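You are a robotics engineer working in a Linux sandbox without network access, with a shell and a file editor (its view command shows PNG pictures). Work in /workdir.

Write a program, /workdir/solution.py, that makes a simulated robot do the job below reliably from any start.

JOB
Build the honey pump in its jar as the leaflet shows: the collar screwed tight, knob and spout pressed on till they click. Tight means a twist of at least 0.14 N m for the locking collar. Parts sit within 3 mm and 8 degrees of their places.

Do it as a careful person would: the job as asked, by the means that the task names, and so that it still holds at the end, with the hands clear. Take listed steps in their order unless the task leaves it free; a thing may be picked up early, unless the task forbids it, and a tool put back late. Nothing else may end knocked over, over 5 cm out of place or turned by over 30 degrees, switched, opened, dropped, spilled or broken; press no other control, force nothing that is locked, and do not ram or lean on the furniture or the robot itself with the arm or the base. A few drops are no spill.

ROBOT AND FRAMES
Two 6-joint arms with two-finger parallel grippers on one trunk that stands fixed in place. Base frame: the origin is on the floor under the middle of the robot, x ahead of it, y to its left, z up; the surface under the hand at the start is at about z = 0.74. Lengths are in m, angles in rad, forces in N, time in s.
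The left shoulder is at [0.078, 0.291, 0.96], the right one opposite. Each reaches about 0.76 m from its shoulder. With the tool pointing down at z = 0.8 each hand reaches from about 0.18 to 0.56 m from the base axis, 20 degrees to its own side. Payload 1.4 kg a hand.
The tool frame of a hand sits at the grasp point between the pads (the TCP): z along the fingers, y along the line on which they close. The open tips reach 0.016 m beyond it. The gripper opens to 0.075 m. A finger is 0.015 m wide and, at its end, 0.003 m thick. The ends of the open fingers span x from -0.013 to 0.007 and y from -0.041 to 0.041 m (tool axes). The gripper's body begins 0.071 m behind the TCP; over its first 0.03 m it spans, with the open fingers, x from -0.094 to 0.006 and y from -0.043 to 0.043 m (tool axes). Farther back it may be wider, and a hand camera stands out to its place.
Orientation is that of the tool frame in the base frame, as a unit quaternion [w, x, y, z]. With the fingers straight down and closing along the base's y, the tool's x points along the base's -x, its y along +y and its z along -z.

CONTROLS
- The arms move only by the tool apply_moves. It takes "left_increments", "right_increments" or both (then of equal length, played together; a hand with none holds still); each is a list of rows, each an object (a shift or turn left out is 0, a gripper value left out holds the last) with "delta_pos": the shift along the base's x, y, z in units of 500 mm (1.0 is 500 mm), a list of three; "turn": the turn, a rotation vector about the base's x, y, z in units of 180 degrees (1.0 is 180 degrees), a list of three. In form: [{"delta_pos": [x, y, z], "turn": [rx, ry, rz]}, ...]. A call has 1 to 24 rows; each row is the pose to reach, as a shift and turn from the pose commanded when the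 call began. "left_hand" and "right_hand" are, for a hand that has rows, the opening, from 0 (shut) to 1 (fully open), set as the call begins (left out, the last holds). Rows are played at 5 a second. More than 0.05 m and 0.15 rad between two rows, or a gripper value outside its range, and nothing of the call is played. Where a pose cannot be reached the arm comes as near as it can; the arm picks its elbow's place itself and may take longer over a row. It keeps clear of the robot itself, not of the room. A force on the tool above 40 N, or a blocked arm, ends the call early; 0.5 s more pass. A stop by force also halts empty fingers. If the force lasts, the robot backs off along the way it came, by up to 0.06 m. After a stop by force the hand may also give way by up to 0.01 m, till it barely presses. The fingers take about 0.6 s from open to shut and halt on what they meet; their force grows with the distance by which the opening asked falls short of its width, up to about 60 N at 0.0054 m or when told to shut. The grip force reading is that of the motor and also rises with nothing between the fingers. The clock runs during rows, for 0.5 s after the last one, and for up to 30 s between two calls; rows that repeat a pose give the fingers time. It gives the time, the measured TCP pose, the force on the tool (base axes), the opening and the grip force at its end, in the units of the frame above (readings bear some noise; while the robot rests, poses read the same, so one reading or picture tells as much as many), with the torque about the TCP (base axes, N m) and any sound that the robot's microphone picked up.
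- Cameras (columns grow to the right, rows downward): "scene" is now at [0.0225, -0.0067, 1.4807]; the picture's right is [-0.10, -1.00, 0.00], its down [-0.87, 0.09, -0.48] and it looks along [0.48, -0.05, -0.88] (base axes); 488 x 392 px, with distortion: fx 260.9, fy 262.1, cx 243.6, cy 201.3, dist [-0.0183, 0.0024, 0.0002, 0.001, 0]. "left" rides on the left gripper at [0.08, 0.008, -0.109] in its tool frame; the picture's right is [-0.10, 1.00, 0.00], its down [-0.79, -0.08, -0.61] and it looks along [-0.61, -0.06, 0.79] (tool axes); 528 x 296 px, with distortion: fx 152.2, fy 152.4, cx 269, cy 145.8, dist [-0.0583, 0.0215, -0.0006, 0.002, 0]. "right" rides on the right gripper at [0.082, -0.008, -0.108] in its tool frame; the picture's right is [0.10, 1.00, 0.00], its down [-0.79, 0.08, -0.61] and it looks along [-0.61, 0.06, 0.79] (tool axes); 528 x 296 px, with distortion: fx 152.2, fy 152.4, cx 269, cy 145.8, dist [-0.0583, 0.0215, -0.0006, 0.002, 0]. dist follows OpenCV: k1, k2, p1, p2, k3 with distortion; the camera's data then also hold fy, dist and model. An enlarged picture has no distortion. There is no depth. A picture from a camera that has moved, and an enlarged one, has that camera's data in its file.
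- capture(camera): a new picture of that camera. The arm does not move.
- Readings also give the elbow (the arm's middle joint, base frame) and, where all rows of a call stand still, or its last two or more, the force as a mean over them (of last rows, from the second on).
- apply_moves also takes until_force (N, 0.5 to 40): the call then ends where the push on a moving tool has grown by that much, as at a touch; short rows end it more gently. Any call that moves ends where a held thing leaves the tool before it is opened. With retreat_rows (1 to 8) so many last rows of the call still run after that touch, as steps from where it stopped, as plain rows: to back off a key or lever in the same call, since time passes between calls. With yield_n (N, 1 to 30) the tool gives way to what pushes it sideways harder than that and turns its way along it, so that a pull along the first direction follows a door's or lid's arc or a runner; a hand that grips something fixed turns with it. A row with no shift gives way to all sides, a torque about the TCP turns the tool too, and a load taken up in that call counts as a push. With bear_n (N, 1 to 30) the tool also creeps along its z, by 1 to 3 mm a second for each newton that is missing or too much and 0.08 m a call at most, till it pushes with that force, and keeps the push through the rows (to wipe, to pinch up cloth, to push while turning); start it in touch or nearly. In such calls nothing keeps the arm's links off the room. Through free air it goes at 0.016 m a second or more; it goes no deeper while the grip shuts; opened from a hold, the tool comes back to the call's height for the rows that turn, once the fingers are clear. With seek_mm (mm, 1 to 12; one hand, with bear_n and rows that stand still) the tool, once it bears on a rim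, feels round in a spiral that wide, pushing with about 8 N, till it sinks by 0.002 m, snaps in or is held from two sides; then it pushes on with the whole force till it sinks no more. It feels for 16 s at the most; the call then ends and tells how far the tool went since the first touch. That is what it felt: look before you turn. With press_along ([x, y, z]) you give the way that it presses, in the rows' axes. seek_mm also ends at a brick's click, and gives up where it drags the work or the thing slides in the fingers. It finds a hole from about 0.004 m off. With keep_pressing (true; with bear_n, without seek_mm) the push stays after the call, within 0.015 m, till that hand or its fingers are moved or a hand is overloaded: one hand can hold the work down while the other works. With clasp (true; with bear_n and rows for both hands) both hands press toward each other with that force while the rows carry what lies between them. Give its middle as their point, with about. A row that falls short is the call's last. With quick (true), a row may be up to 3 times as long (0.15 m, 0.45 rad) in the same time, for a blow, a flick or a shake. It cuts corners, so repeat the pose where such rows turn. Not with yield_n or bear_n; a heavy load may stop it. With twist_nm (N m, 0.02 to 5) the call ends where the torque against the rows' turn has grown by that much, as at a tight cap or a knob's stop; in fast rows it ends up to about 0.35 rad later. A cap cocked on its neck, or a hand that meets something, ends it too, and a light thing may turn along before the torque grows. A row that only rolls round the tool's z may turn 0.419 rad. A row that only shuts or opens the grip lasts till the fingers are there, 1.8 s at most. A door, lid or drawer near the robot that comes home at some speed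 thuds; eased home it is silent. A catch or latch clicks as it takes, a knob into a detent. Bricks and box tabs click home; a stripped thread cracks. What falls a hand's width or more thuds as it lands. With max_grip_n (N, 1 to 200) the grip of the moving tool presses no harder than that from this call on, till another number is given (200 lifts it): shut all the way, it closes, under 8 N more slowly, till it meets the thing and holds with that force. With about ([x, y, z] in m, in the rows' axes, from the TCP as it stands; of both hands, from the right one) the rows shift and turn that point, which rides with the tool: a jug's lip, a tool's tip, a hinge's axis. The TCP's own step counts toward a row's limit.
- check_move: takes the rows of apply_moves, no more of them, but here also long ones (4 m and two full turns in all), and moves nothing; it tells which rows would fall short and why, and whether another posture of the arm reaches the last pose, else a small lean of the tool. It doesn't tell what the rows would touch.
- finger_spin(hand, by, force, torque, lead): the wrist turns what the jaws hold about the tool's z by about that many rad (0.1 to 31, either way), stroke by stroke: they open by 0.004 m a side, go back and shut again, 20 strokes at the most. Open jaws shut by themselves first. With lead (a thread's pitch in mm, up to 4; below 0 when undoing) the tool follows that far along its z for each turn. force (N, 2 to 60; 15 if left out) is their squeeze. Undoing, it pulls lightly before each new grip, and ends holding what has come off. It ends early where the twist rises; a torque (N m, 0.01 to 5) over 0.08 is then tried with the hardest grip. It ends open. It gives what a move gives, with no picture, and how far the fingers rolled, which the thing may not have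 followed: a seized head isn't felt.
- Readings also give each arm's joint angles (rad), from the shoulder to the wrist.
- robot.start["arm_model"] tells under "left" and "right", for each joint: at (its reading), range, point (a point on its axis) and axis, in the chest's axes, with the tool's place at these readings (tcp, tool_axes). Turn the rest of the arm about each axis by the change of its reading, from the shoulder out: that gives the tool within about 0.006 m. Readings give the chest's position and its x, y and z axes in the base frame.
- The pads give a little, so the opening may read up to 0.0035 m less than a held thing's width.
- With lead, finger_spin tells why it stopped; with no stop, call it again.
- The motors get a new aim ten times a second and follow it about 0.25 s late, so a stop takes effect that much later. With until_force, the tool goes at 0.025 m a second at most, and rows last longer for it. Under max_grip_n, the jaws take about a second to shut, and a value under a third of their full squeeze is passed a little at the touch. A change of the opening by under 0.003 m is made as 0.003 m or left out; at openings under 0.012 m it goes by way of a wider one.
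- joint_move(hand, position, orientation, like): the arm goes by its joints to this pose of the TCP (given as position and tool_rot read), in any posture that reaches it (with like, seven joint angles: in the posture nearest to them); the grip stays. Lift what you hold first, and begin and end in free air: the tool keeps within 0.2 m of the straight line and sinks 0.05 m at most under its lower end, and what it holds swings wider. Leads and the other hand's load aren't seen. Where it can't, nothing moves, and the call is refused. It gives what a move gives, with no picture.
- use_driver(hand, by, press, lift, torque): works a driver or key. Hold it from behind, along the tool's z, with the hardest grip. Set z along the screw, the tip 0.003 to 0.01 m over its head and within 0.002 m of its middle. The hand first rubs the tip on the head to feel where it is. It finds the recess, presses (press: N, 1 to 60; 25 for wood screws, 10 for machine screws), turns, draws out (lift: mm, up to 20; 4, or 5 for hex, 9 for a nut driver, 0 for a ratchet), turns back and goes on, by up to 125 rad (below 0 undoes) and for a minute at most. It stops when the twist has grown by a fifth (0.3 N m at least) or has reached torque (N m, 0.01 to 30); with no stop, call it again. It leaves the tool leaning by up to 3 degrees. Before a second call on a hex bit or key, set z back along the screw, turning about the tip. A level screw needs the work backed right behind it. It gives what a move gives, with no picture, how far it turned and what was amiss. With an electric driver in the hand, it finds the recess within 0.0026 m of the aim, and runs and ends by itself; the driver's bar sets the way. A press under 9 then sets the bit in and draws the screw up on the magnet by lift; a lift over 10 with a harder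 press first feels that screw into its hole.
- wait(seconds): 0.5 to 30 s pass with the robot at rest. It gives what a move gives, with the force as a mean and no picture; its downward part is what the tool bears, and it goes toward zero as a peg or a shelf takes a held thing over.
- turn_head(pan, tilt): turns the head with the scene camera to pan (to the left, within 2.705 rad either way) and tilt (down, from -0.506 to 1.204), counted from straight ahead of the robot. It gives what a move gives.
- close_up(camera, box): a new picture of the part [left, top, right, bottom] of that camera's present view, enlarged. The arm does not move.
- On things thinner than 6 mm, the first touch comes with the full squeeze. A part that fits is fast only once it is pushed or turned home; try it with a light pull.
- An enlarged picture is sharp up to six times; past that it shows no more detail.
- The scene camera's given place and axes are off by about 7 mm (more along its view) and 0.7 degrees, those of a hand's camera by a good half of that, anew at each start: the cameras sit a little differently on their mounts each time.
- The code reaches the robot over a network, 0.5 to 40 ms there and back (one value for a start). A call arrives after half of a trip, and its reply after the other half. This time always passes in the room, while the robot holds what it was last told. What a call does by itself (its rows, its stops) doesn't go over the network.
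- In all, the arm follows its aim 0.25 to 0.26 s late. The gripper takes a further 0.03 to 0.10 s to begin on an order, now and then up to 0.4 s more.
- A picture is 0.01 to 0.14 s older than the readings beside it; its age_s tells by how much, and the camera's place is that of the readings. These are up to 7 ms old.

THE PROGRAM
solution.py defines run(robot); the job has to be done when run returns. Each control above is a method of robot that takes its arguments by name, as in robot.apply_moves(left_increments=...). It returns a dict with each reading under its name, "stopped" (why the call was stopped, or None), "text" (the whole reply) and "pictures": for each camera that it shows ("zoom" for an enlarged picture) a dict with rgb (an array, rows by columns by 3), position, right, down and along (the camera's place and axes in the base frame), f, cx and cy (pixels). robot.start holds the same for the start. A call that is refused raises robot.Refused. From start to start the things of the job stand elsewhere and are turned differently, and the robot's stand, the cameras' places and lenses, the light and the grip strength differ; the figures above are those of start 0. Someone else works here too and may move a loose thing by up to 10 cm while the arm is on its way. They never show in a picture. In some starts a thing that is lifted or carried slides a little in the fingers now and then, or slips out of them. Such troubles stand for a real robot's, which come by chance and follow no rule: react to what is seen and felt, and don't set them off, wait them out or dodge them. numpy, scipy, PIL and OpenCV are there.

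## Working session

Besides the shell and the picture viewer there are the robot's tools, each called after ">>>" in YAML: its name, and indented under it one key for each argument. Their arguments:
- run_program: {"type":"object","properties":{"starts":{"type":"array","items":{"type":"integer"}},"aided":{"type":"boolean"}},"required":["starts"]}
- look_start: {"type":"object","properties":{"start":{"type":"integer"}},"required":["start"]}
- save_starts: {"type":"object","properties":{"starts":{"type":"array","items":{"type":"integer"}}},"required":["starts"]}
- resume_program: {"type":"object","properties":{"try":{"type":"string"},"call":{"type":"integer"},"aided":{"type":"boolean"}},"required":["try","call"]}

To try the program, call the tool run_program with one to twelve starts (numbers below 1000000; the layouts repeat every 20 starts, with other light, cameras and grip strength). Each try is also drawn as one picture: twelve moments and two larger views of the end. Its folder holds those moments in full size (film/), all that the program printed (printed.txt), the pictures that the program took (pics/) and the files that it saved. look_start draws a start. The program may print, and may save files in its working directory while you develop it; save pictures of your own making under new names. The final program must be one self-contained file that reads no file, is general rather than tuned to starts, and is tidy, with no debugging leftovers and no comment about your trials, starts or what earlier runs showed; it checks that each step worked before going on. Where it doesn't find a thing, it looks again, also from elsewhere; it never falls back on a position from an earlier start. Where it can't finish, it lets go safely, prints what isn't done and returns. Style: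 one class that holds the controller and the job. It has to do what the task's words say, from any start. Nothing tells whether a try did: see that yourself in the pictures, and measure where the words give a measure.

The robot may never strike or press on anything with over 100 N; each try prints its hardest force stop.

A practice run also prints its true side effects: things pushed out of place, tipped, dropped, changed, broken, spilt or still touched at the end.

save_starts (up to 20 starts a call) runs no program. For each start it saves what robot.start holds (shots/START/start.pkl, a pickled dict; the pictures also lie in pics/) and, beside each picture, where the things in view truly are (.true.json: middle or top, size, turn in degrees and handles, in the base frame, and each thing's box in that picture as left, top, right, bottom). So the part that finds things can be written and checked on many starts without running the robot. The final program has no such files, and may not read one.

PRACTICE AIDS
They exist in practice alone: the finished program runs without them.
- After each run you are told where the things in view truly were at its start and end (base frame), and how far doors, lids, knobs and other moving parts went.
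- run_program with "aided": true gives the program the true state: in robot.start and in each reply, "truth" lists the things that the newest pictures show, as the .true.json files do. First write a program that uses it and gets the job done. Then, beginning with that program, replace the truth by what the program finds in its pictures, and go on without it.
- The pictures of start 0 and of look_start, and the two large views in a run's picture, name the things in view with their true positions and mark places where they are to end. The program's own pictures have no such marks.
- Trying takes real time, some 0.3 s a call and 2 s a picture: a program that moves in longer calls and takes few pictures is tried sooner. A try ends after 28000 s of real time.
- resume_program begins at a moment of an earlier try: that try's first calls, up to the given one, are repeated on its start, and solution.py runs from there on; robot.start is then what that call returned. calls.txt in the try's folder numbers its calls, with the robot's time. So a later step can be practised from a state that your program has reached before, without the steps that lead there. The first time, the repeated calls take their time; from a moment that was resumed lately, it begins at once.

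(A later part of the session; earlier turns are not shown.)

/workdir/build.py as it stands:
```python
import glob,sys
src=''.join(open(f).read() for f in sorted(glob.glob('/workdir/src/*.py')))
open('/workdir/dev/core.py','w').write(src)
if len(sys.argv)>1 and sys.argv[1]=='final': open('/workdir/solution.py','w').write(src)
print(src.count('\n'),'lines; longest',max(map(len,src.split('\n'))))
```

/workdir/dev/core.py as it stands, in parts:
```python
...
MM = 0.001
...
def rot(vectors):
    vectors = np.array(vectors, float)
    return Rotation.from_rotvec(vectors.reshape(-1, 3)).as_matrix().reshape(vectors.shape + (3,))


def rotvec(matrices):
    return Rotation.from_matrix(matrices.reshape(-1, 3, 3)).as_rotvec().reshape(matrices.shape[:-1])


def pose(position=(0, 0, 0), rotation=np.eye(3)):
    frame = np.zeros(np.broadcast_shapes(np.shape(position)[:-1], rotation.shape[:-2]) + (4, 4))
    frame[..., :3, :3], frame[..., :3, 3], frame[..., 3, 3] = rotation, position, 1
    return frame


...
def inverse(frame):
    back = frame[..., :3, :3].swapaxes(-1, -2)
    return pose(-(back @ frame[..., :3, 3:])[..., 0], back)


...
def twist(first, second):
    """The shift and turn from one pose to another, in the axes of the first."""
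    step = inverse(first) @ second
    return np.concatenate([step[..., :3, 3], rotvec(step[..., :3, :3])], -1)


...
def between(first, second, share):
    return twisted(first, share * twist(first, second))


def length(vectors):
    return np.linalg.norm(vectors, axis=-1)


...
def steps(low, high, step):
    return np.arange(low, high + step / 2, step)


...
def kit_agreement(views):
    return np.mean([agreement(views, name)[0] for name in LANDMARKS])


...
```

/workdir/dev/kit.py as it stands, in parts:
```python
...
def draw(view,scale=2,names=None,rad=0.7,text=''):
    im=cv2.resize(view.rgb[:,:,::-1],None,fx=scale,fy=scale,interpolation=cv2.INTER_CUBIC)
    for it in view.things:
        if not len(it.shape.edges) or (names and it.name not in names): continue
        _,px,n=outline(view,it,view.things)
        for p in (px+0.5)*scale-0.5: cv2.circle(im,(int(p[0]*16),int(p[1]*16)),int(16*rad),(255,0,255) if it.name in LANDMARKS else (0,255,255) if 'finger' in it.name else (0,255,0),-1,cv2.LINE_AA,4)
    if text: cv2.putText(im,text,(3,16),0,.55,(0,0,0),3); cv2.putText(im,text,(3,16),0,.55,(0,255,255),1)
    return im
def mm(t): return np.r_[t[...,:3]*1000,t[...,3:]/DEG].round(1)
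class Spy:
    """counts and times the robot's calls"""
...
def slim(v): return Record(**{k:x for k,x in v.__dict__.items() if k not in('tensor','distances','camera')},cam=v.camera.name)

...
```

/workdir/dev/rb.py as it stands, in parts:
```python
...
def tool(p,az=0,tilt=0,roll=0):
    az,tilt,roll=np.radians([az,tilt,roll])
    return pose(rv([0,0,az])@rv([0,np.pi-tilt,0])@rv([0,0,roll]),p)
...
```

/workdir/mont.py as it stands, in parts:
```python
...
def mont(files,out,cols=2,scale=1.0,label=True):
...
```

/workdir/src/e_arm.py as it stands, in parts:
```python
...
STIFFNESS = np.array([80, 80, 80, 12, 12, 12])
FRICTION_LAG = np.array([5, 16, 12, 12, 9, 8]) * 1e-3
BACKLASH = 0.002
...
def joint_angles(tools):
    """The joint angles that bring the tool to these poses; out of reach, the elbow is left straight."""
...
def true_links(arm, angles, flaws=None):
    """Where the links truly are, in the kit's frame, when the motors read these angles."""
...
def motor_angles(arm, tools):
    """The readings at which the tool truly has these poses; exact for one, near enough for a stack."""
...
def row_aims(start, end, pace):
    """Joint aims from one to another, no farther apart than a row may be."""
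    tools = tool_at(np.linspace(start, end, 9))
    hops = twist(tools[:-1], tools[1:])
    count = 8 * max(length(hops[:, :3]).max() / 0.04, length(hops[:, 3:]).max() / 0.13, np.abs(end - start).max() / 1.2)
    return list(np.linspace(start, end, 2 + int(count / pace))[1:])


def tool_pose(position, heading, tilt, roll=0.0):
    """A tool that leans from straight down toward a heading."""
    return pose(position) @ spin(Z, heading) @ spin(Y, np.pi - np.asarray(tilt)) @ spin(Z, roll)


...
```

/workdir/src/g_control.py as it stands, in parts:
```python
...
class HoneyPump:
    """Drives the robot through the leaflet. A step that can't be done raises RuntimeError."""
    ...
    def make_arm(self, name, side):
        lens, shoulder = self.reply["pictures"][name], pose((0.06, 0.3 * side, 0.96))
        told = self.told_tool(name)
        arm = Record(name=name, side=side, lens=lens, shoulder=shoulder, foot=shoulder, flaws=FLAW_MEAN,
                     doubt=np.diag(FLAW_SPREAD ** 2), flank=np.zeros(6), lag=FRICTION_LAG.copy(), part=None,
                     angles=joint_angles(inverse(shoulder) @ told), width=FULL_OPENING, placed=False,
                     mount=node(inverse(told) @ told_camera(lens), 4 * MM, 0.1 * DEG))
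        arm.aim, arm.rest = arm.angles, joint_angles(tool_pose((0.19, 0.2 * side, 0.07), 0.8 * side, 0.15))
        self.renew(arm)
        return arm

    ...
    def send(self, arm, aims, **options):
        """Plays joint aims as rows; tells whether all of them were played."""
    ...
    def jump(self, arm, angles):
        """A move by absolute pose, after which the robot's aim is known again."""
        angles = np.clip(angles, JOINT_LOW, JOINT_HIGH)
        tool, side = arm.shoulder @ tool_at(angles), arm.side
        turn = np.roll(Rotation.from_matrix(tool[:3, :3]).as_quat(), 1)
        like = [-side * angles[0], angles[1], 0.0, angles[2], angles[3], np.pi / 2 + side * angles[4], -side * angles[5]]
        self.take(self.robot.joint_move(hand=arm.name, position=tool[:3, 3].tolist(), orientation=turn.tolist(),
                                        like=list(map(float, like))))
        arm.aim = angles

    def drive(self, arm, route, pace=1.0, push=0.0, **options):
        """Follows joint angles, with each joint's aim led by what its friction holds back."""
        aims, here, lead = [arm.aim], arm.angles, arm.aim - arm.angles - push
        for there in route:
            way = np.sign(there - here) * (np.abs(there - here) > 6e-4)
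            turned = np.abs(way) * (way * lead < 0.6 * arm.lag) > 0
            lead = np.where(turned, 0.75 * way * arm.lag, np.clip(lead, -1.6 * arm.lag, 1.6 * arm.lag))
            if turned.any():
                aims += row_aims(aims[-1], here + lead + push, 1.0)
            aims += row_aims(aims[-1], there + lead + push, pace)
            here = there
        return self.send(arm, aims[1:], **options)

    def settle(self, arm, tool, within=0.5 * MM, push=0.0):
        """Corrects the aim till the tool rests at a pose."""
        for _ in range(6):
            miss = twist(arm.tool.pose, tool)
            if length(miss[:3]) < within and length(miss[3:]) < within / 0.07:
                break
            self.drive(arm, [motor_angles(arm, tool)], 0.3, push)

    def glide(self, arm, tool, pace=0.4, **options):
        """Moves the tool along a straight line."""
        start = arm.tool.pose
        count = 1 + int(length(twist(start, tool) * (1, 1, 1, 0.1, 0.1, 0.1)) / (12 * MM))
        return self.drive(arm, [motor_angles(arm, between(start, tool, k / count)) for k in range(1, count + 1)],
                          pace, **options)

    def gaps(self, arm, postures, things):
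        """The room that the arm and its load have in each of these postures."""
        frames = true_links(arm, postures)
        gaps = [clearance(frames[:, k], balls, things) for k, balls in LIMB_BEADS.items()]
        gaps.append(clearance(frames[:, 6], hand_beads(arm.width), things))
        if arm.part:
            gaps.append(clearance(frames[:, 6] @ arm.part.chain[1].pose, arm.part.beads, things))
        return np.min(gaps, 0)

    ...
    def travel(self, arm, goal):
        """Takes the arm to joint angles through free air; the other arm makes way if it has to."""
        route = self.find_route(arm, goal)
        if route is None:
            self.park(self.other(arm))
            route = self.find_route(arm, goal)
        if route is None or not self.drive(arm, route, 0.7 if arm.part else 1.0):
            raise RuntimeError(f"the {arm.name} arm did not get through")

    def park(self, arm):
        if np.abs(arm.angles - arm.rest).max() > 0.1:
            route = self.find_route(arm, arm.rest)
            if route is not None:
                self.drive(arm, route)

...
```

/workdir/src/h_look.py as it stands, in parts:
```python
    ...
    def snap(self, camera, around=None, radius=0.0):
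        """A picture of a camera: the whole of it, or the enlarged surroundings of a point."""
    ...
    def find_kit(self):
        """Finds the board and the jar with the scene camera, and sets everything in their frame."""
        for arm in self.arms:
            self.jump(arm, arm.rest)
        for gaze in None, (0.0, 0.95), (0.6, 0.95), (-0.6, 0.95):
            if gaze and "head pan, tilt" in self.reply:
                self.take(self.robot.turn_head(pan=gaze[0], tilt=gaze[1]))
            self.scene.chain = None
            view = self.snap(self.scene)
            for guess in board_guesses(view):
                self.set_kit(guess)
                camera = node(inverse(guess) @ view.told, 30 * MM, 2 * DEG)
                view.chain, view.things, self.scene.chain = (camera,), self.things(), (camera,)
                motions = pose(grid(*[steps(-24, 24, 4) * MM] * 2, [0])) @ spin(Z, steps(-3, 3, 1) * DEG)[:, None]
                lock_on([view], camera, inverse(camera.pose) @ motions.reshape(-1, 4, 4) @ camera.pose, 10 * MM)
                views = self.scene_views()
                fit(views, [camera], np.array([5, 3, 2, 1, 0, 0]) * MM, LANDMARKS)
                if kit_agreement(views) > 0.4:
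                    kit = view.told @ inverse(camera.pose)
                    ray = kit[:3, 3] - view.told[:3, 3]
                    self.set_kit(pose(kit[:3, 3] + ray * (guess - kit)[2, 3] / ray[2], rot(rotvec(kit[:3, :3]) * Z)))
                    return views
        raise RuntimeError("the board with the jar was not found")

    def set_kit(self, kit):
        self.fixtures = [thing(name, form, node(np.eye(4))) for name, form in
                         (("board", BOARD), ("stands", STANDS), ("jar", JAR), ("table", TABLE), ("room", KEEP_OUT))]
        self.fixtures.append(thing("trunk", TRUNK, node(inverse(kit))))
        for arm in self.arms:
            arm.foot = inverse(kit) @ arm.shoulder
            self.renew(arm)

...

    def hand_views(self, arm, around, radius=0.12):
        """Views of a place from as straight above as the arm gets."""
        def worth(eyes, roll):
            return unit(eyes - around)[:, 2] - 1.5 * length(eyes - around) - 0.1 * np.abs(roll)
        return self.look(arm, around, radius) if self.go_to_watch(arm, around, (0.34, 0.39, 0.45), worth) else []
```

```bash
cd /workdir
python3 - <<'E'
import re
s=open('src/g_control.py').read()
a=s.index('    def drive('); b=s.index('    def gaps(')
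s=s[:a]+'''    def drive(self, arm, route, pace=1.0, push=0.0, **options):
        """Follows joint angles, with each joint's aim led by what its friction holds back."""
        aims = [arm.aim]
        for there in route:
            way = np.where(np.abs(there - arm.wanted) > 1e-3, np.sign(there - arm.wanted), arm.way)
            lead = way * FRICTION_LAG + arm.trim + push
            if (way != arm.way).any():
                aims += row_aims(aims[-1], arm.wanted + lead, 1.0)
            aims += row_aims(aims[-1], there + lead, pace)
            arm.wanted, arm.way = there, way
        return self.send(arm, aims[1:], **options)

    def line(self, arm, tool):
        """Joint angles along the straight line from where the tool was sent last to a pose."""
        start = true_links(arm, arm.wanted)[6]
        count = 1 + int(length(twist(start, tool) * (1, 1, 1, 0.1, 0.1, 0.1)) / (10 * MM))
        return [motor_angles(arm, between(start, tool, k / count)) for k in range(1, count + 1)]

    def glide(self, arm, tool, pace=0.25, **options):
        return self.drive(arm, self.line(arm, tool), pace, **options)

    def line_up(self, arm, tool, direction, within):
        """Brings the tool to a pose by short runs in a direction, since joints stick on small steps."""
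        for _ in range(7):
            goal, start = (motor_angles(arm, pose(-back * direction) @ tool) for back in (0, 8 * MM))
            way = np.where(goal > start, 1, -1)
            self.drive(arm, [start - 0.6 * way * FRICTION_LAG, *np.linspace(start, goal, 4)[1:]], 0.6)
            miss = (arm.tool.pose - tool)[:3, 3]
            if length(np.cross(miss, direction)) < within and length(miss) < 1.5 * MM + within:
                return
            arm.trim = np.clip(arm.trim + 0.6 * (goal - arm.angles), -FRICTION_LAG - 0.01, FRICTION_LAG + 0.01)

'''+s[b:]
s=s.replace("lag=FRICTION_LAG.copy(), part=None,","way=np.ones(6), trim=SAG, part=None,")
s=s.replace("        arm.aim = angles\n","        arm.aim = arm.wanted = angles\n")
s=s.replace("        arm.aim, arm.rest = arm.angles, joint_angles(tool_pose((0.19, 0.2 * side, 0.07), 0.8 * side, 0.15))","        arm.rest = joint_angles(tool_pose((0.19, 0.2 * side, 0.07), 0.8 * side, 0.15))")
s=s.replace("        if route is None or not self.drive(","        arm.trim = SAG\n        if route is None or not self.drive(")
open('src/g_control.py','w').write(s)
s=open('src/e_arm.py').read()
s=s.replace("FRICTION_LAG = np.array([5, 16, 12, 12, 9, 8]) * 1e-3","FRICTION_LAG = np.array([4, 15, 11, 10, 8, 6]) * 1e-3\nSAG = np.array([0, -2, -3, 1, 0, 0]) * 1e-3")
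open('src/e_arm.py','w').write(s)
s=open('src/h_look.py').read()
a=s.index("                    kit = view.told @ inverse(camera.pose)"); b=s.index("                    return views\n")
s=s[:a]+'''                    yaw = rot(rotvec(view.told[:3, :3] @ camera.pose[:3, :3].T) * Z)
                    self.set_kit(pose(view.told[:3, 3] - yaw @ camera.pose[:3, 3], yaw))
'''+s[b:]
s=s.replace("def hand_views(self, arm, around, radius=0.12):","def hand_views(self, arm, around, radius=0.14):")
open('src/h_look.py','w').write(s)
E
python3 build.py && cat > solution.py <<'E'
import sys; sys.path.insert(0,'/workdir/dev')
from kit import *
def run(robot):
    t0=time.time(); spy=Spy(robot); J=HoneyPump(spy)
    try:
        V=J.find_kit(); print('kit %.2f'%kit_agreement(V),inverse(J.fixtures[-1].chain[0].pose)[:3,3])
        for arm in J.arms:
            for x in(-.11,.07):
                f=arm.flaws.copy()
                vs=J.hand_views(arm,np.array([x,.19*arm.side,.02])); V+=vs
                if vs: V.append(J.snap(arm,np.array([x*1.2,0,0]),.1))
                print(arm.name,'%.2f'%kit_agreement(vs),'corr',mm(twist(true_links(arm,arm.angles,f)[6],arm.tool.pose)))
            J.park(arm)
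        mont([draw(v,1,rad=.6) for v in V],'views.png',4,1)
        pickle.dump(dict(views=[slim(v) for v in V],arms=J.arms,fixtures=J.fixtures),open('survey.pkl','wb'))
    except Exception: traceback.print_exc(file=sys.stdout)
    pickle.dump(spy.tape,open('tape.pkl','wb'))
E
```

```text
1017 lines; longest 121
```

>>> run_program:
  starts: [0,1,2,3,4,5,6,7,8,9]

```text
start 0: the program ran to its end; ended at 22 s after 27 calls; force stops 0; side effects: none; picture: runs/018_start0/film.png
truly, at the start (base frame, m): pump body middle [0.565, 0.084, 0.81], turned 104.0 degrees; valve ball middle [0.34, 0.17, 0.768], turned -90.0 degrees; valve ball middle [0.34, 0.08, 0.768], turned -90.0 degrees; pump spring middle [0.398, 0.25, 0.767], turned -44.0 degrees; pump plunger middle [0.459, 0.147, 0.796], turned -19.0 degrees; jar lid middle [0.53, -0.26, 0.768], turned -83.0 degrees; portion ring middle [0.316, -0.119, 0.759], turned 73.0 degrees; locking collar middle [0.426, -0.319, 0.761], turned 44.0 degrees; pump spout middle [0.281, 0.003, 0.757], turned 167.0 degrees; honey jar middle [0.465, -0.035, 0.799], turned -90.0 degrees; pump board middle [0.435, -0.035, 0.77], turned -90.0 degrees
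truly, at the end (base frame, m): pump body middle [0.565, 0.084, 0.81], turned 104.0 degrees; valve ball middle [0.34, 0.17, 0.768], turned -90.0 degrees; valve ball middle [0.34, 0.08, 0.768], turned -90.0 degrees; pump spring middle [0.398, 0.25, 0.767], turned -44.0 degrees; pump plunger middle [0.459, 0.147, 0.796], turned -19.0 degrees; jar lid middle [0.53, -0.26, 0.768], turned -83.0 degrees; portion ring middle [0.316, -0.119, 0.759], turned 73.0 degrees; locking collar middle [0.426, -0.319, 0.761], turned 44.0 degrees; pump knob middle [0.573, -0.069, 0.766], turned 153.0 degrees; pump spout middle [0.281, 0.003, 0.757], turned 167.0 degrees; green staff t-shirt middle [0.45, -0.455, 0.784], its own corners (two of the hem, then the upper outer ends) [[0.354, -0.473, 0.742], [0.465, -0.439, 0.741], [0.356, -0.553, 0.749], [0.374, -0.393, 0.741]], the middle of its top edge [0.556, -0.485, 0.746], 12% lying open; folded green t-shirt middle [0.455, -0.794, 0.769], turned -89.0 degrees
kit 0.73 [ 0.4763 -0.0279  0.7532]
left 0.78 corr [-13.8  -3.6  -0.3  -1.3  -1.   -4.1]
left 0.71 corr [ 4.3 -1.3 -0.3 -0.7 -0.2 -0.5]
right 0.73 corr [-0.6 18.5 -6.   0.8  4.1 -1.4]
right 0.66 corr [-0.4  0.9 -0.5  0.2 -0.3 -0. ]

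start 1: the program ran to its end; ended at 22 s after 27 calls; force stops 0; side effects: none; picture: runs/018_start1/film.png
truly, at the start (base frame, m): pump body middle [0.669, 0.083, 0.81], turned 71.0 degrees; valve ball middle [0.44, 0.12, 0.768], turned -90.0 degrees; valve ball middle [0.44, 0.03, 0.768], turned -90.0 degrees; pump spring middle [0.477, 0.053, 0.781], turned 20.0 degrees; pump plunger middle [0.496, 0.197, 0.782], turned 69.0 degrees; jar lid middle [0.547, -0.312, 0.768], turned 93.0 degrees; portion ring middle [0.381, -0.305, 0.745], turned 59.0 degrees; locking collar middle [0.45, -0.331, 0.767], turned -20.0 degrees; pump knob middle [0.385, -0.04, 0.761], turned -153.0 degrees; pump spout middle [0.392, -0.21, 0.766], turned 19.0 degrees; honey jar middle [0.565, -0.085, 0.799], turned -90.0 degrees; pump board middle [0.535, -0.085, 0.77], turned -90.0 degrees
truly, at the end (base frame, m): pump body middle [0.669, 0.083, 0.81], turned 71.0 degrees; valve ball middle [0.44, 0.12, 0.768], turned -90.0 degrees; valve ball middle [0.44, 0.03, 0.768], turned -90.0 degrees; pump spring middle [0.477, 0.053, 0.781], turned 20.0 degrees; pump plunger middle [0.496, 0.197, 0.782], turned 69.0 degrees; jar lid middle [0.547, -0.312, 0.768], turned 93.0 degrees; portion ring middle [0.381, -0.305, 0.745], turned 59.0 degrees; locking collar middle [0.45, -0.331, 0.767], turned -20.0 degrees; pump knob middle [0.385, -0.04, 0.761], turned -153.0 degrees; pump spout middle [0.392, -0.21, 0.766], turned 19.0 degrees; green staff t-shirt middle [0.55, -0.505, 0.784], its own corners (two of the hem, then the upper outer ends) [[0.454, -0.523, 0.742], [0.565, -0.489, 0.741], [0.456, -0.603, 0.749], [0.474, -0.443, 0.741]], the middle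 of its top edge [0.656, -0.535, 0.746], 12% lying open
kit 0.78 [ 0.575  -0.0824  0.7511]
left 0.81 corr [-4.8 -8.2  1.2 -1.2 -0.6 -0.2]
left 0.52 corr [-0.1 -0.7  0.5 -0.3 -0.3  0.2]
right 0.53 corr [ 0.2  9.8  1.9 -0.6 -0.2  2. ]
right 0.76 corr [ 3.7  0.6 -2.2 -0.1  0.4  0. ]

start 2: the program ran to its end; ended at 22 s after 27 calls; force stops 0; side effects: none; picture: runs/018_start2/film.png
truly, at the start (base frame, m): pump body middle [0.559, 0.221, 0.81], turned -114.0 degrees; valve ball middle [0.44, 0.22, 0.768], turned -90.0 degrees; valve ball middle [0.44, 0.13, 0.768], turned -90.0 degrees; pump spring middle [0.705, 0.209, 0.751], turned -91.0 degrees; pump plunger middle [0.403, 0.265, 0.796], turned -58.0 degrees; jar lid middle [0.639, -0.198, 0.768], turned -26.0 degrees; portion ring middle [0.524, -0.216, 0.759], turned -84.0 degrees; locking collar middle [0.705, -0.007, 0.753], turned -107.0 degrees; pump knob middle [0.385, 0.033, 0.761], turned -26.0 degrees; pump spout middle [0.471, 0.006, 0.766], turned 18.0 degrees; pump board middle [0.535, 0.015, 0.77], turned -90.0 degrees; honey jar middle [0.565, 0.015, 0.799], turned -90.0 degrees
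truly, at the end (base frame, m): pump body middle [0.559, 0.221, 0.81], turned -114.0 degrees; valve ball middle [0.44, 0.22, 0.768], turned -90.0 degrees; valve ball middle [0.44, 0.13, 0.768], turned -90.0 degrees; pump spring middle [0.705, 0.209, 0.751], turned -91.0 degrees; pump plunger middle [0.403, 0.265, 0.796], turned -58.0 degrees; jar lid middle [0.639, -0.198, 0.768], turned -26.0 degrees; portion ring middle [0.524, -0.216, 0.759], turned -84.0 degrees; locking collar middle [0.705, -0.007, 0.753], turned -107.0 degrees; pump knob middle [0.385, 0.033, 0.761], turned -26.0 degrees; pump spout middle [0.471, 0.006, 0.766], turned 18.0 degrees; green staff t-shirt middle [0.55, -0.405, 0.784], its own corners (two of the hem, then the upper outer ends) [[0.454, -0.423, 0.742], [0.565, -0.389, 0.741], [0.456, -0.503, 0.749], [0.474, -0.343, 0.741]], the middle of its top edge [0.656, -0.435, 0.746], 12% lying open
kit 0.69 [0.5556 0.0004 0.7543]
left 0.78 corr [10.9 10.   2.4  0.6 -0.2  2.6]
left 0.50 corr [-1.  -2.3 -0.2 -0.3 -0.6 -0. ]
right 0.79 corr [-15.9 -11.5 -10.5  -1.5   2.3   1.1]
right 0.65 corr [ 2.3  0.9  0.7  0.2 -0.3 -0.2]

start 3: the program ran to its end; ended at 21 s after 27 calls; force stops 0; side effects: none; picture: runs/018_start3/film.png
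truly, at the start (base frame, m): pump body middle [0.421, 0.097, 0.81], turned -10.0 degrees; valve ball middle [0.29, 0.12, 0.768], turned -90.0 degrees; valve ball middle [0.29, 0.03, 0.768], turned -90.0 degrees; pump spring middle [0.538, 0.128, 0.767], turned -32.0 degrees; pump plunger middle [0.451, 0.179, 0.796], turned -64.0 degrees; jar lid middle [0.492, -0.3, 0.768], turned 6.0 degrees; portion ring middle [0.336, -0.082, 0.759], turned -25.0 degrees; locking collar middle [0.228, -0.26, 0.761], turned -5.0 degrees; pump knob middle [0.367, -0.341, 0.766], turned 110.0 degrees; pump spout middle [0.238, -0.356, 0.752], turned -119.0 degrees; honey jar middle [0.415, -0.085, 0.799], turned -90.0 degrees; pump board middle [0.385, -0.085, 0.77], turned -90.0 degrees; green staff t-shirt middle [0.4, -0.505, 0.784], its own corners (two of the hem, then the upper outer ends) [[0.304, -0.523, 0.742], [0.415, -0.489, 0.741], [0.306, -0.603, 0.749], [0.324, -0.443, 0.741]], the middle of its top edge [0.506, -0.535, 0.746], 12% lying open
truly, at the end (base frame, m): pump body middle [0.421, 0.097, 0.81], turned -10.0 degrees; valve ball middle [0.29, 0.12, 0.768], turned -90.0 degrees; valve ball middle [0.29, 0.03, 0.768], turned -90.0 degrees; pump spring middle [0.538, 0.128, 0.767], turned -32.0 degrees; pump plunger middle [0.451, 0.179, 0.796], turned -64.0 degrees; jar lid middle [0.492, -0.3, 0.768], turned 6.0 degrees; portion ring middle [0.336, -0.082, 0.759], turned -25.0 degrees; locking collar middle [0.228, -0.26, 0.761], turned -5.0 degrees; pump knob middle [0.367, -0.341, 0.766], turned 110.0 degrees; pump spout middle [0.238, -0.356, 0.752], turned -119.0 degrees; green staff t-shirt middle [0.4, -0.505, 0.784], its own corners (two of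 the hem, then the upper outer ends) [[0.304, -0.523, 0.742], [0.415, -0.489, 0.741], [0.306, -0.603, 0.749], [0.324, -0.443, 0.741]], the middle of its top edge [0.506, -0.535, 0.746], 12% lying open
kit 0.74 [ 0.4277 -0.0872  0.753 ]
left 0.75 corr [-11.9 -12.   -8.8  -1.3   5.4  -5.4]
left 0.64 corr [ 4.9 -0.6 -1.2 -0.4  0.   0. ]
right 0.77 corr [-13.   10.4  -4.7  -2.5  -0.8   2.5]
right 0.68 corr [ 3.9 -1.6  0.2  0.3 -0.1  0.1]

start 4: the program ran to its end; ended at 31 s after 28 calls; force stops 0; side effects: none; picture: runs/018_start4/film.png
truly, at the start (base frame, m): pump body middle [0.695, 0.123, 0.759], turned 128.0 degrees; valve ball middle [0.39, 0.07, 0.768], turned -90.0 degrees; valve ball middle [0.39, -0.02, 0.768], turned -90.0 degrees; pump spring middle [0.427, 0.047, 0.781], turned -79.0 degrees; pump plunger middle [0.55, -0.032, 0.796], turned -107.0 degrees; jar lid middle [0.55, -0.31, 0.768], turned -90.0 degrees; portion ring middle [0.325, -0.159, 0.745], turned 28.0 degrees; locking collar middle [0.641, -0.246, 0.761], turned 117.0 degrees; pump knob middle [0.371, -0.097, 0.766], turned 16.0 degrees; pump spout middle [0.438, -0.345, 0.766], turned 122.0 degrees; honey jar middle [0.515, -0.135, 0.799], turned -90.0 degrees; pump board middle [0.485, -0.135, 0.77], turned -90.0 degrees; green staff t-shirt middle [0.5, -0.555, 0.784], its own corners (two of the hem, then the upper outer ends) [[0.404, -0.573, 0.742], [0.515, -0.539, 0.741], [0.406, -0.653, 0.749], [0.424, -0.493, 0.741]], the middle of its top edge [0.606, -0.585, 0.746], 12% lying open
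truly, at the end (base frame, m): pump body middle [0.695, 0.123, 0.759], turned 128.0 degrees; valve ball middle [0.39, 0.07, 0.768], turned -90.0 degrees; valve ball middle [0.39, -0.02, 0.768], turned -90.0 degrees; pump spring middle [0.427, 0.047, 0.781], turned -79.0 degrees; pump plunger middle [0.55, -0.032, 0.796], turned -107.0 degrees; jar lid middle [0.55, -0.31, 0.768], turned -90.0 degrees; portion ring middle [0.325, -0.159, 0.745], turned 28.0 degrees; locking collar middle [0.641, -0.246, 0.761], turned 117.0 degrees; pump knob middle [0.371, -0.097, 0.766], turned 16.0 degrees; pump spout middle [0.438, -0.345, 0.766], turned 122.0 degrees; green staff t-shirt middle [0.5, -0.555, 0.784], its own corners (two of the hem, then the upper outer ends) [[0.404, -0.573, 0.742], [0.515, -0.539, 0.741], [0.406, -0.653, 0.749], [0.424, -0.493, 0.741]], the middle of its top edge [0.606, -0.585, 0.746], 12% lying open
kit 0.79 [ 0.5265 -0.1441  0.7482]
left 0.79 corr [ -1.2 -14.6   3.6   0.5   1.1  -1.4]
left 0.76 corr [ 2.8 -1.9 -1.5  0.1  0.3 -0. ]
right 0.75 corr [-5.5 14.5 -1.6  0.5  4.   2.3]
right 0.71 corr [ 5.6  0.4  0.6 -1.7  0.  -0.7]

start 5: the program ran to its end; ended at 22 s after 27 calls; force stops 0; side effects: none; picture: runs/018_start5/film.png
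truly, at the start (base frame, m): pump body middle [0.618, 0.223, 0.81], turned 170.0 degrees; valve ball middle [0.44, 0.27, 0.768], turned -90.0 degrees; valve ball middle [0.44, 0.18, 0.768], turned -90.0 degrees; pump plunger middle [0.467, 0.233, 0.796], turned -36.0 degrees; jar lid middle [0.6, -0.11, 0.768], turned -90.0 degrees; portion ring middle [0.47, -0.222, 0.745], turned -41.0 degrees; locking collar middle [0.386, -0.206, 0.76], turned -30.0 degrees; pump knob middle [0.407, 0.131, 0.766], turned -49.0 degrees; pump spout middle [0.475, -0.106, 0.766], turned -57.0 degrees; pump board middle [0.535, 0.065, 0.77], turned -90.0 degrees; honey jar middle [0.565, 0.065, 0.799], turned -90.0 degrees
truly, at the end (base frame, m): pump body middle [0.618, 0.223, 0.81], turned 170.0 degrees; valve ball middle [0.44, 0.27, 0.768], turned -90.0 degrees; valve ball middle [0.44, 0.18, 0.768], turned -90.0 degrees; pump spring middle [0.691, 0.233, 0.767], turned 13.0 degrees; pump plunger middle [0.467, 0.233, 0.796], turned -36.0 degrees; jar lid middle [0.6, -0.11, 0.768], turned -90.0 degrees; portion ring middle [0.47, -0.222, 0.745], turned -41.0 degrees; locking collar middle [0.386, -0.206, 0.76], turned -30.0 degrees; pump knob middle [0.407, 0.131, 0.766], turned -49.0 degrees; pump spout middle [0.475, -0.106, 0.766], turned -57.0 degrees; green staff t-shirt middle [0.55, -0.355, 0.784], its own corners (two of the hem, then the upper outer ends) [[0.454, -0.373, 0.742], [0.565, -0.339, 0.741], [0.456, -0.453, 0.749], [0.474, -0.293, 0.741]], the middle of its top edge [0.656, -0.385, 0.746], 12% lying open
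kit 0.78 [0.5762 0.0685 0.7581]
left 0.75 corr [  2.8  -2.1 -16.4   5.9   3.3   8.4]
left 0.52 corr [-8.2 -1.3  5.3 -0.9 -1.4  0.6]
right 0.82 corr [ 1.2  9.6 -3.6 -0.6 -1.1 -1.6]
right 0.70 corr [ 0.7  2.3 -0.7  0.1 -0.2  0.1]

start 6: the program ran to its end; ended at 22 s after 27 calls; force stops 0; side effects: none; picture: runs/018_start6/film.png
truly, at the start (base frame, m): pump body middle [0.613, 0.1, 0.81], turned 26.0 degrees; valve ball middle [0.39, 0.12, 0.768], turned -90.0 degrees; valve ball middle [0.39, 0.03, 0.768], turned -90.0 degrees; pump spring middle [0.425, 0.157, 0.781], turned 116.0 degrees; pump plunger middle [0.538, 0.154, 0.796], turned 150.0 degrees; jar lid middle [0.562, -0.31, 0.768], turned 48.0 degrees; portion ring middle [0.423, -0.215, 0.759], turned 116.0 degrees; pump knob middle [0.376, -0.022, 0.766], turned 75.0 degrees; pump spout middle [0.341, -0.245, 0.76], turned -176.0 degrees; honey jar middle [0.515, -0.085, 0.799], turned -90.0 degrees; pump board middle [0.485, -0.085, 0.77], turned -90.0 degrees
truly, at the end (base frame, m): pump body middle [0.613, 0.1, 0.81], turned 26.0 degrees; valve ball middle [0.39, 0.12, 0.768], turned -90.0 degrees; valve ball middle [0.39, 0.03, 0.768], turned -90.0 degrees; pump spring middle [0.425, 0.157, 0.781], turned 116.0 degrees; pump plunger middle [0.538, 0.154, 0.796], turned 150.0 degrees; jar lid middle [0.562, -0.31, 0.768], turned 48.0 degrees; portion ring middle [0.423, -0.215, 0.759], turned 116.0 degrees; locking collar middle [0.601, -0.141, 0.767], turned 91.0 degrees; pump knob middle [0.376, -0.022, 0.766], turned 75.0 degrees; pump spout middle [0.341, -0.245, 0.76], turned -176.0 degrees; green staff t-shirt middle [0.5, -0.505, 0.784], its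 own corners (two of the hem, then the upper outer ends) [[0.404, -0.523, 0.742], [0.515, -0.489, 0.741], [0.406, -0.603, 0.749], [0.424, -0.443, 0.741]], the middle of its top edge [0.606, -0.535, 0.746], 12% lying open
kit 0.76 [ 0.5219 -0.0836  0.7383]
left 0.78 corr [-10.4  -5.4  12.2   0.8   0.4  -2.4]
left 0.73 corr [ 3.1 -1.6 -2.4  0.2  0.2 -0.2]
right 0.68 corr [-4.   6.9  8.6 -1.7  1.7 -0.2]
right 0.70 corr [ 0.3  1.9 -0.2  0.3 -0.3 -0.2]

start 7: the program ran to its end; ended at 21 s after 27 calls; force stops 0; side effects: none; picture: runs/018_start7/film.png
truly, at the start (base frame, m): pump body middle [0.549, 0.233, 0.81], turned 109.0 degrees; valve ball middle [0.34, 0.17, 0.768], turned -90.0 degrees; valve ball middle [0.34, 0.08, 0.768], turned -90.0 degrees; pump spring middle [0.387, 0.071, 0.781], turned -114.0 degrees; pump plunger middle [0.593, 0.062, 0.782], turned -167.0 degrees; jar lid middle [0.538, -0.269, 0.768], turned 153.0 degrees; portion ring middle [0.313, -0.179, 0.759], turned -174.0 degrees; locking collar middle [0.284, -0.111, 0.762], turned -45.0 degrees; pump knob middle [0.574, -0.073, 0.766], turned -167.0 degrees; pump spout middle [0.291, -0.027, 0.757], turned 171.0 degrees; honey jar middle [0.465, -0.035, 0.799], turned -90.0 degrees; pump board middle [0.435, -0.035, 0.77], turned -90.0 degrees; green staff t-shirt middle [0.45, -0.455, 0.784], its own corners (two of the hem, then the upper outer ends) [[0.354, -0.473, 0.742], [0.465, -0.439, 0.741], [0.356, -0.553, 0.749], [0.374, -0.393, 0.741]], the middle of its top edge [0.556, -0.485, 0.746], 12% lying open
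truly, at the end (base frame, m): pump body middle [0.549, 0.233, 0.81], turned 109.0 degrees; valve ball middle [0.34, 0.17, 0.768], turned -90.0 degrees; valve ball middle [0.34, 0.08, 0.768], turned -90.0 degrees; pump spring middle [0.387, 0.071, 0.781], turned -114.0 degrees; pump plunger middle [0.593, 0.062, 0.782], turned -167.0 degrees; jar lid middle [0.538, -0.269, 0.768], turned 153.0 degrees; portion ring middle [0.313, -0.179, 0.759], turned -174.0 degrees; locking collar middle [0.284, -0.111, 0.762], turned -45.0 degrees; pump knob middle [0.574, -0.073, 0.766], turned -167.0 degrees; pump spout middle [0.291, -0.027, 0.757], turned 171.0 degrees; green staff t-shirt middle [0.45, -0.455, 0.784], its own corners (two of the hem, then the upper outer ends) [[0.354, -0.473, 0.742], [0.465, -0.439, 0.741], [0.356, -0.553, 0.749], [0.374, -0.393, 0.741]], the middle of its top edge [0.556, -0.485, 0.746], 12% lying open; folded green t-shirt middle [0.455, -0.794, 0.769], turned -89.0 degrees
kit 0.74 [ 0.4573 -0.0378  0.7576]
left 0.76 corr [ 1.1  7.6 -4.8  2.4 -0.5  3.1]
left 0.63 corr [-0.4 -1.3  1.2 -0.3 -0.4 -0.2]
right 0.73 corr [  1.6 -14.4  -1.3   3.4  -1.8  -0.9]
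right 0.67 corr [-0.   2.4  0.5  0.4 -0.5  0.3]

start 8: the program ran to its end; ended at 30 s after 28 calls; force stops 0; side effects: none; picture: runs/018_start8/film.png
truly, at the start (base frame, m): pump body middle [0.477, 0.077, 0.81], turned 14.0 degrees; valve ball middle [0.34, 0.07, 0.768], turned -90.0 degrees; valve ball middle [0.34, -0.02, 0.768], turned -90.0 degrees; pump spring middle [0.314, 0.025, 0.781], turned -135.0 degrees; pump plunger middle [0.409, 0.154, 0.782], turned 155.0 degrees; jar lid middle [0.539, -0.349, 0.768], turned -137.0 degrees; locking collar middle [0.262, -0.302, 0.762], turned 84.0 degrees; pump spout middle [0.317, -0.387, 0.761], turned -50.0 degrees; honey jar middle [0.465, -0.135, 0.799], turned -90.0 degrees; pump board middle [0.435, -0.135, 0.77], turned -90.0 degrees
truly, at the end (base frame, m): pump body middle [0.477, 0.077, 0.81], turned 14.0 degrees; valve ball middle [0.34, 0.07, 0.768], turned -90.0 degrees; valve ball middle [0.34, -0.02, 0.768], turned -90.0 degrees; pump spring middle [0.314, 0.025, 0.781], turned -135.0 degrees; pump plunger middle [0.409, 0.154, 0.782], turned 155.0 degrees; jar lid middle [0.539, -0.349, 0.768], turned -137.0 degrees; portion ring middle [0.583, -0.226, 0.753], turned -127.0 degrees; locking collar middle [0.262, -0.302, 0.762], turned 84.0 degrees; pump knob middle [0.588, -0.146, 0.76], turned -22.0 degrees; pump spout middle [0.317, -0.387, 0.761], turned -50.0 degrees; green staff t-shirt middle [0.45, -0.555, 0.784], its own corners (two of the hem, then the upper outer ends) [[0.354, -0.573, 0.742], [0.465, -0.539, 0.741], [0.356, -0.653, 0.749], [0.374, -0.493, 0.741]], the middle of its top edge [0.556, -0.585, 0.746], 12% lying open
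kit 0.76 [ 0.4757 -0.1462  0.7511]
left 0.75 corr [ 12.4 -11.5  -1.3   5.7   1.7   0.6]
left 0.69 corr [ 0.8 -1.6  1.  -0.1 -0.1  0. ]
right 0.71 corr [-14.8   2.9  -3.2  -2.3  -0.9  -4.4]
right 0.62 corr [10.7 -6.5  0.9 -1.   0.1 -0.3]

start 9: the program ran to its end; ended at 30 s after 29 calls; force stops 0; side effects: none; picture: runs/018_start9/film.png
truly, at the start (base frame, m): pump body middle [0.41, 0.084, 0.81], turned 174.0 degrees; valve ball middle [0.39, 0.02, 0.768], turned -90.0 degrees; valve ball middle [0.39, -0.07, 0.768], turned -90.0 degrees; pump spring middle [0.62, -0.08, 0.781], turned -118.0 degrees; pump plunger middle [0.431, -0.006, 0.796], turned 148.0 degrees; jar lid middle [0.564, -0.38, 0.768], turned 127.0 degrees; portion ring middle [0.425, -0.136, 0.759], turned -97.0 degrees; locking collar middle [0.356, -0.33, 0.767], turned -176.0 degrees; pump knob middle [0.645, -0.233, 0.752], turned 101.0 degrees; pump spout middle [0.346, -0.449, 0.754], turned -147.0 degrees; honey jar middle [0.515, -0.185, 0.799], turned -90.0 degrees; pump board middle [0.485, -0.185, 0.77], turned -90.0 degrees
truly, at the end (base frame, m): pump body middle [0.41, 0.084, 0.81], turned 174.0 degrees; valve ball middle [0.39, 0.02, 0.768], turned -90.0 degrees; valve ball middle [0.39, -0.07, 0.768], turned -90.0 degrees; pump spring middle [0.62, -0.08, 0.781], turned -118.0 degrees; pump plunger middle [0.431, -0.006, 0.796], turned 148.0 degrees; jar lid middle [0.564, -0.38, 0.768], turned 127.0 degrees; portion ring middle [0.425, -0.136, 0.759], turned -97.0 degrees; locking collar middle [0.356, -0.33, 0.767], turned -176.0 degrees; pump knob middle [0.645, -0.233, 0.752], turned 101.0 degrees; pump spout middle [0.346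, -0.449, 0.754], turned -147.0 degrees; green staff t-shirt middle [0.5, -0.605, 0.784], its own corners (two of the hem, then the upper outer ends) [[0.404, -0.623, 0.742], [0.515, -0.589, 0.741], [0.406, -0.703, 0.749], [0.424, -0.543, 0.741]], the middle of its top edge [0.606, -0.635, 0.746], 12% lying open
kit 0.75 [ 0.527  -0.1929  0.7502]
left 0.67 corr [ 5.6 13.6  2.7 -0.1  1.8  1.3]
left 0.62 corr [ 1.2  1.1 -2.7 -0.6 -0.2  0.1]
right 0.48 corr [-1.  13.8 -4.7 -1.7  4.  -1.1]
right 0.72 corr [-3.6  3.7  2.3  0.4 -0.5 -0.4]
```

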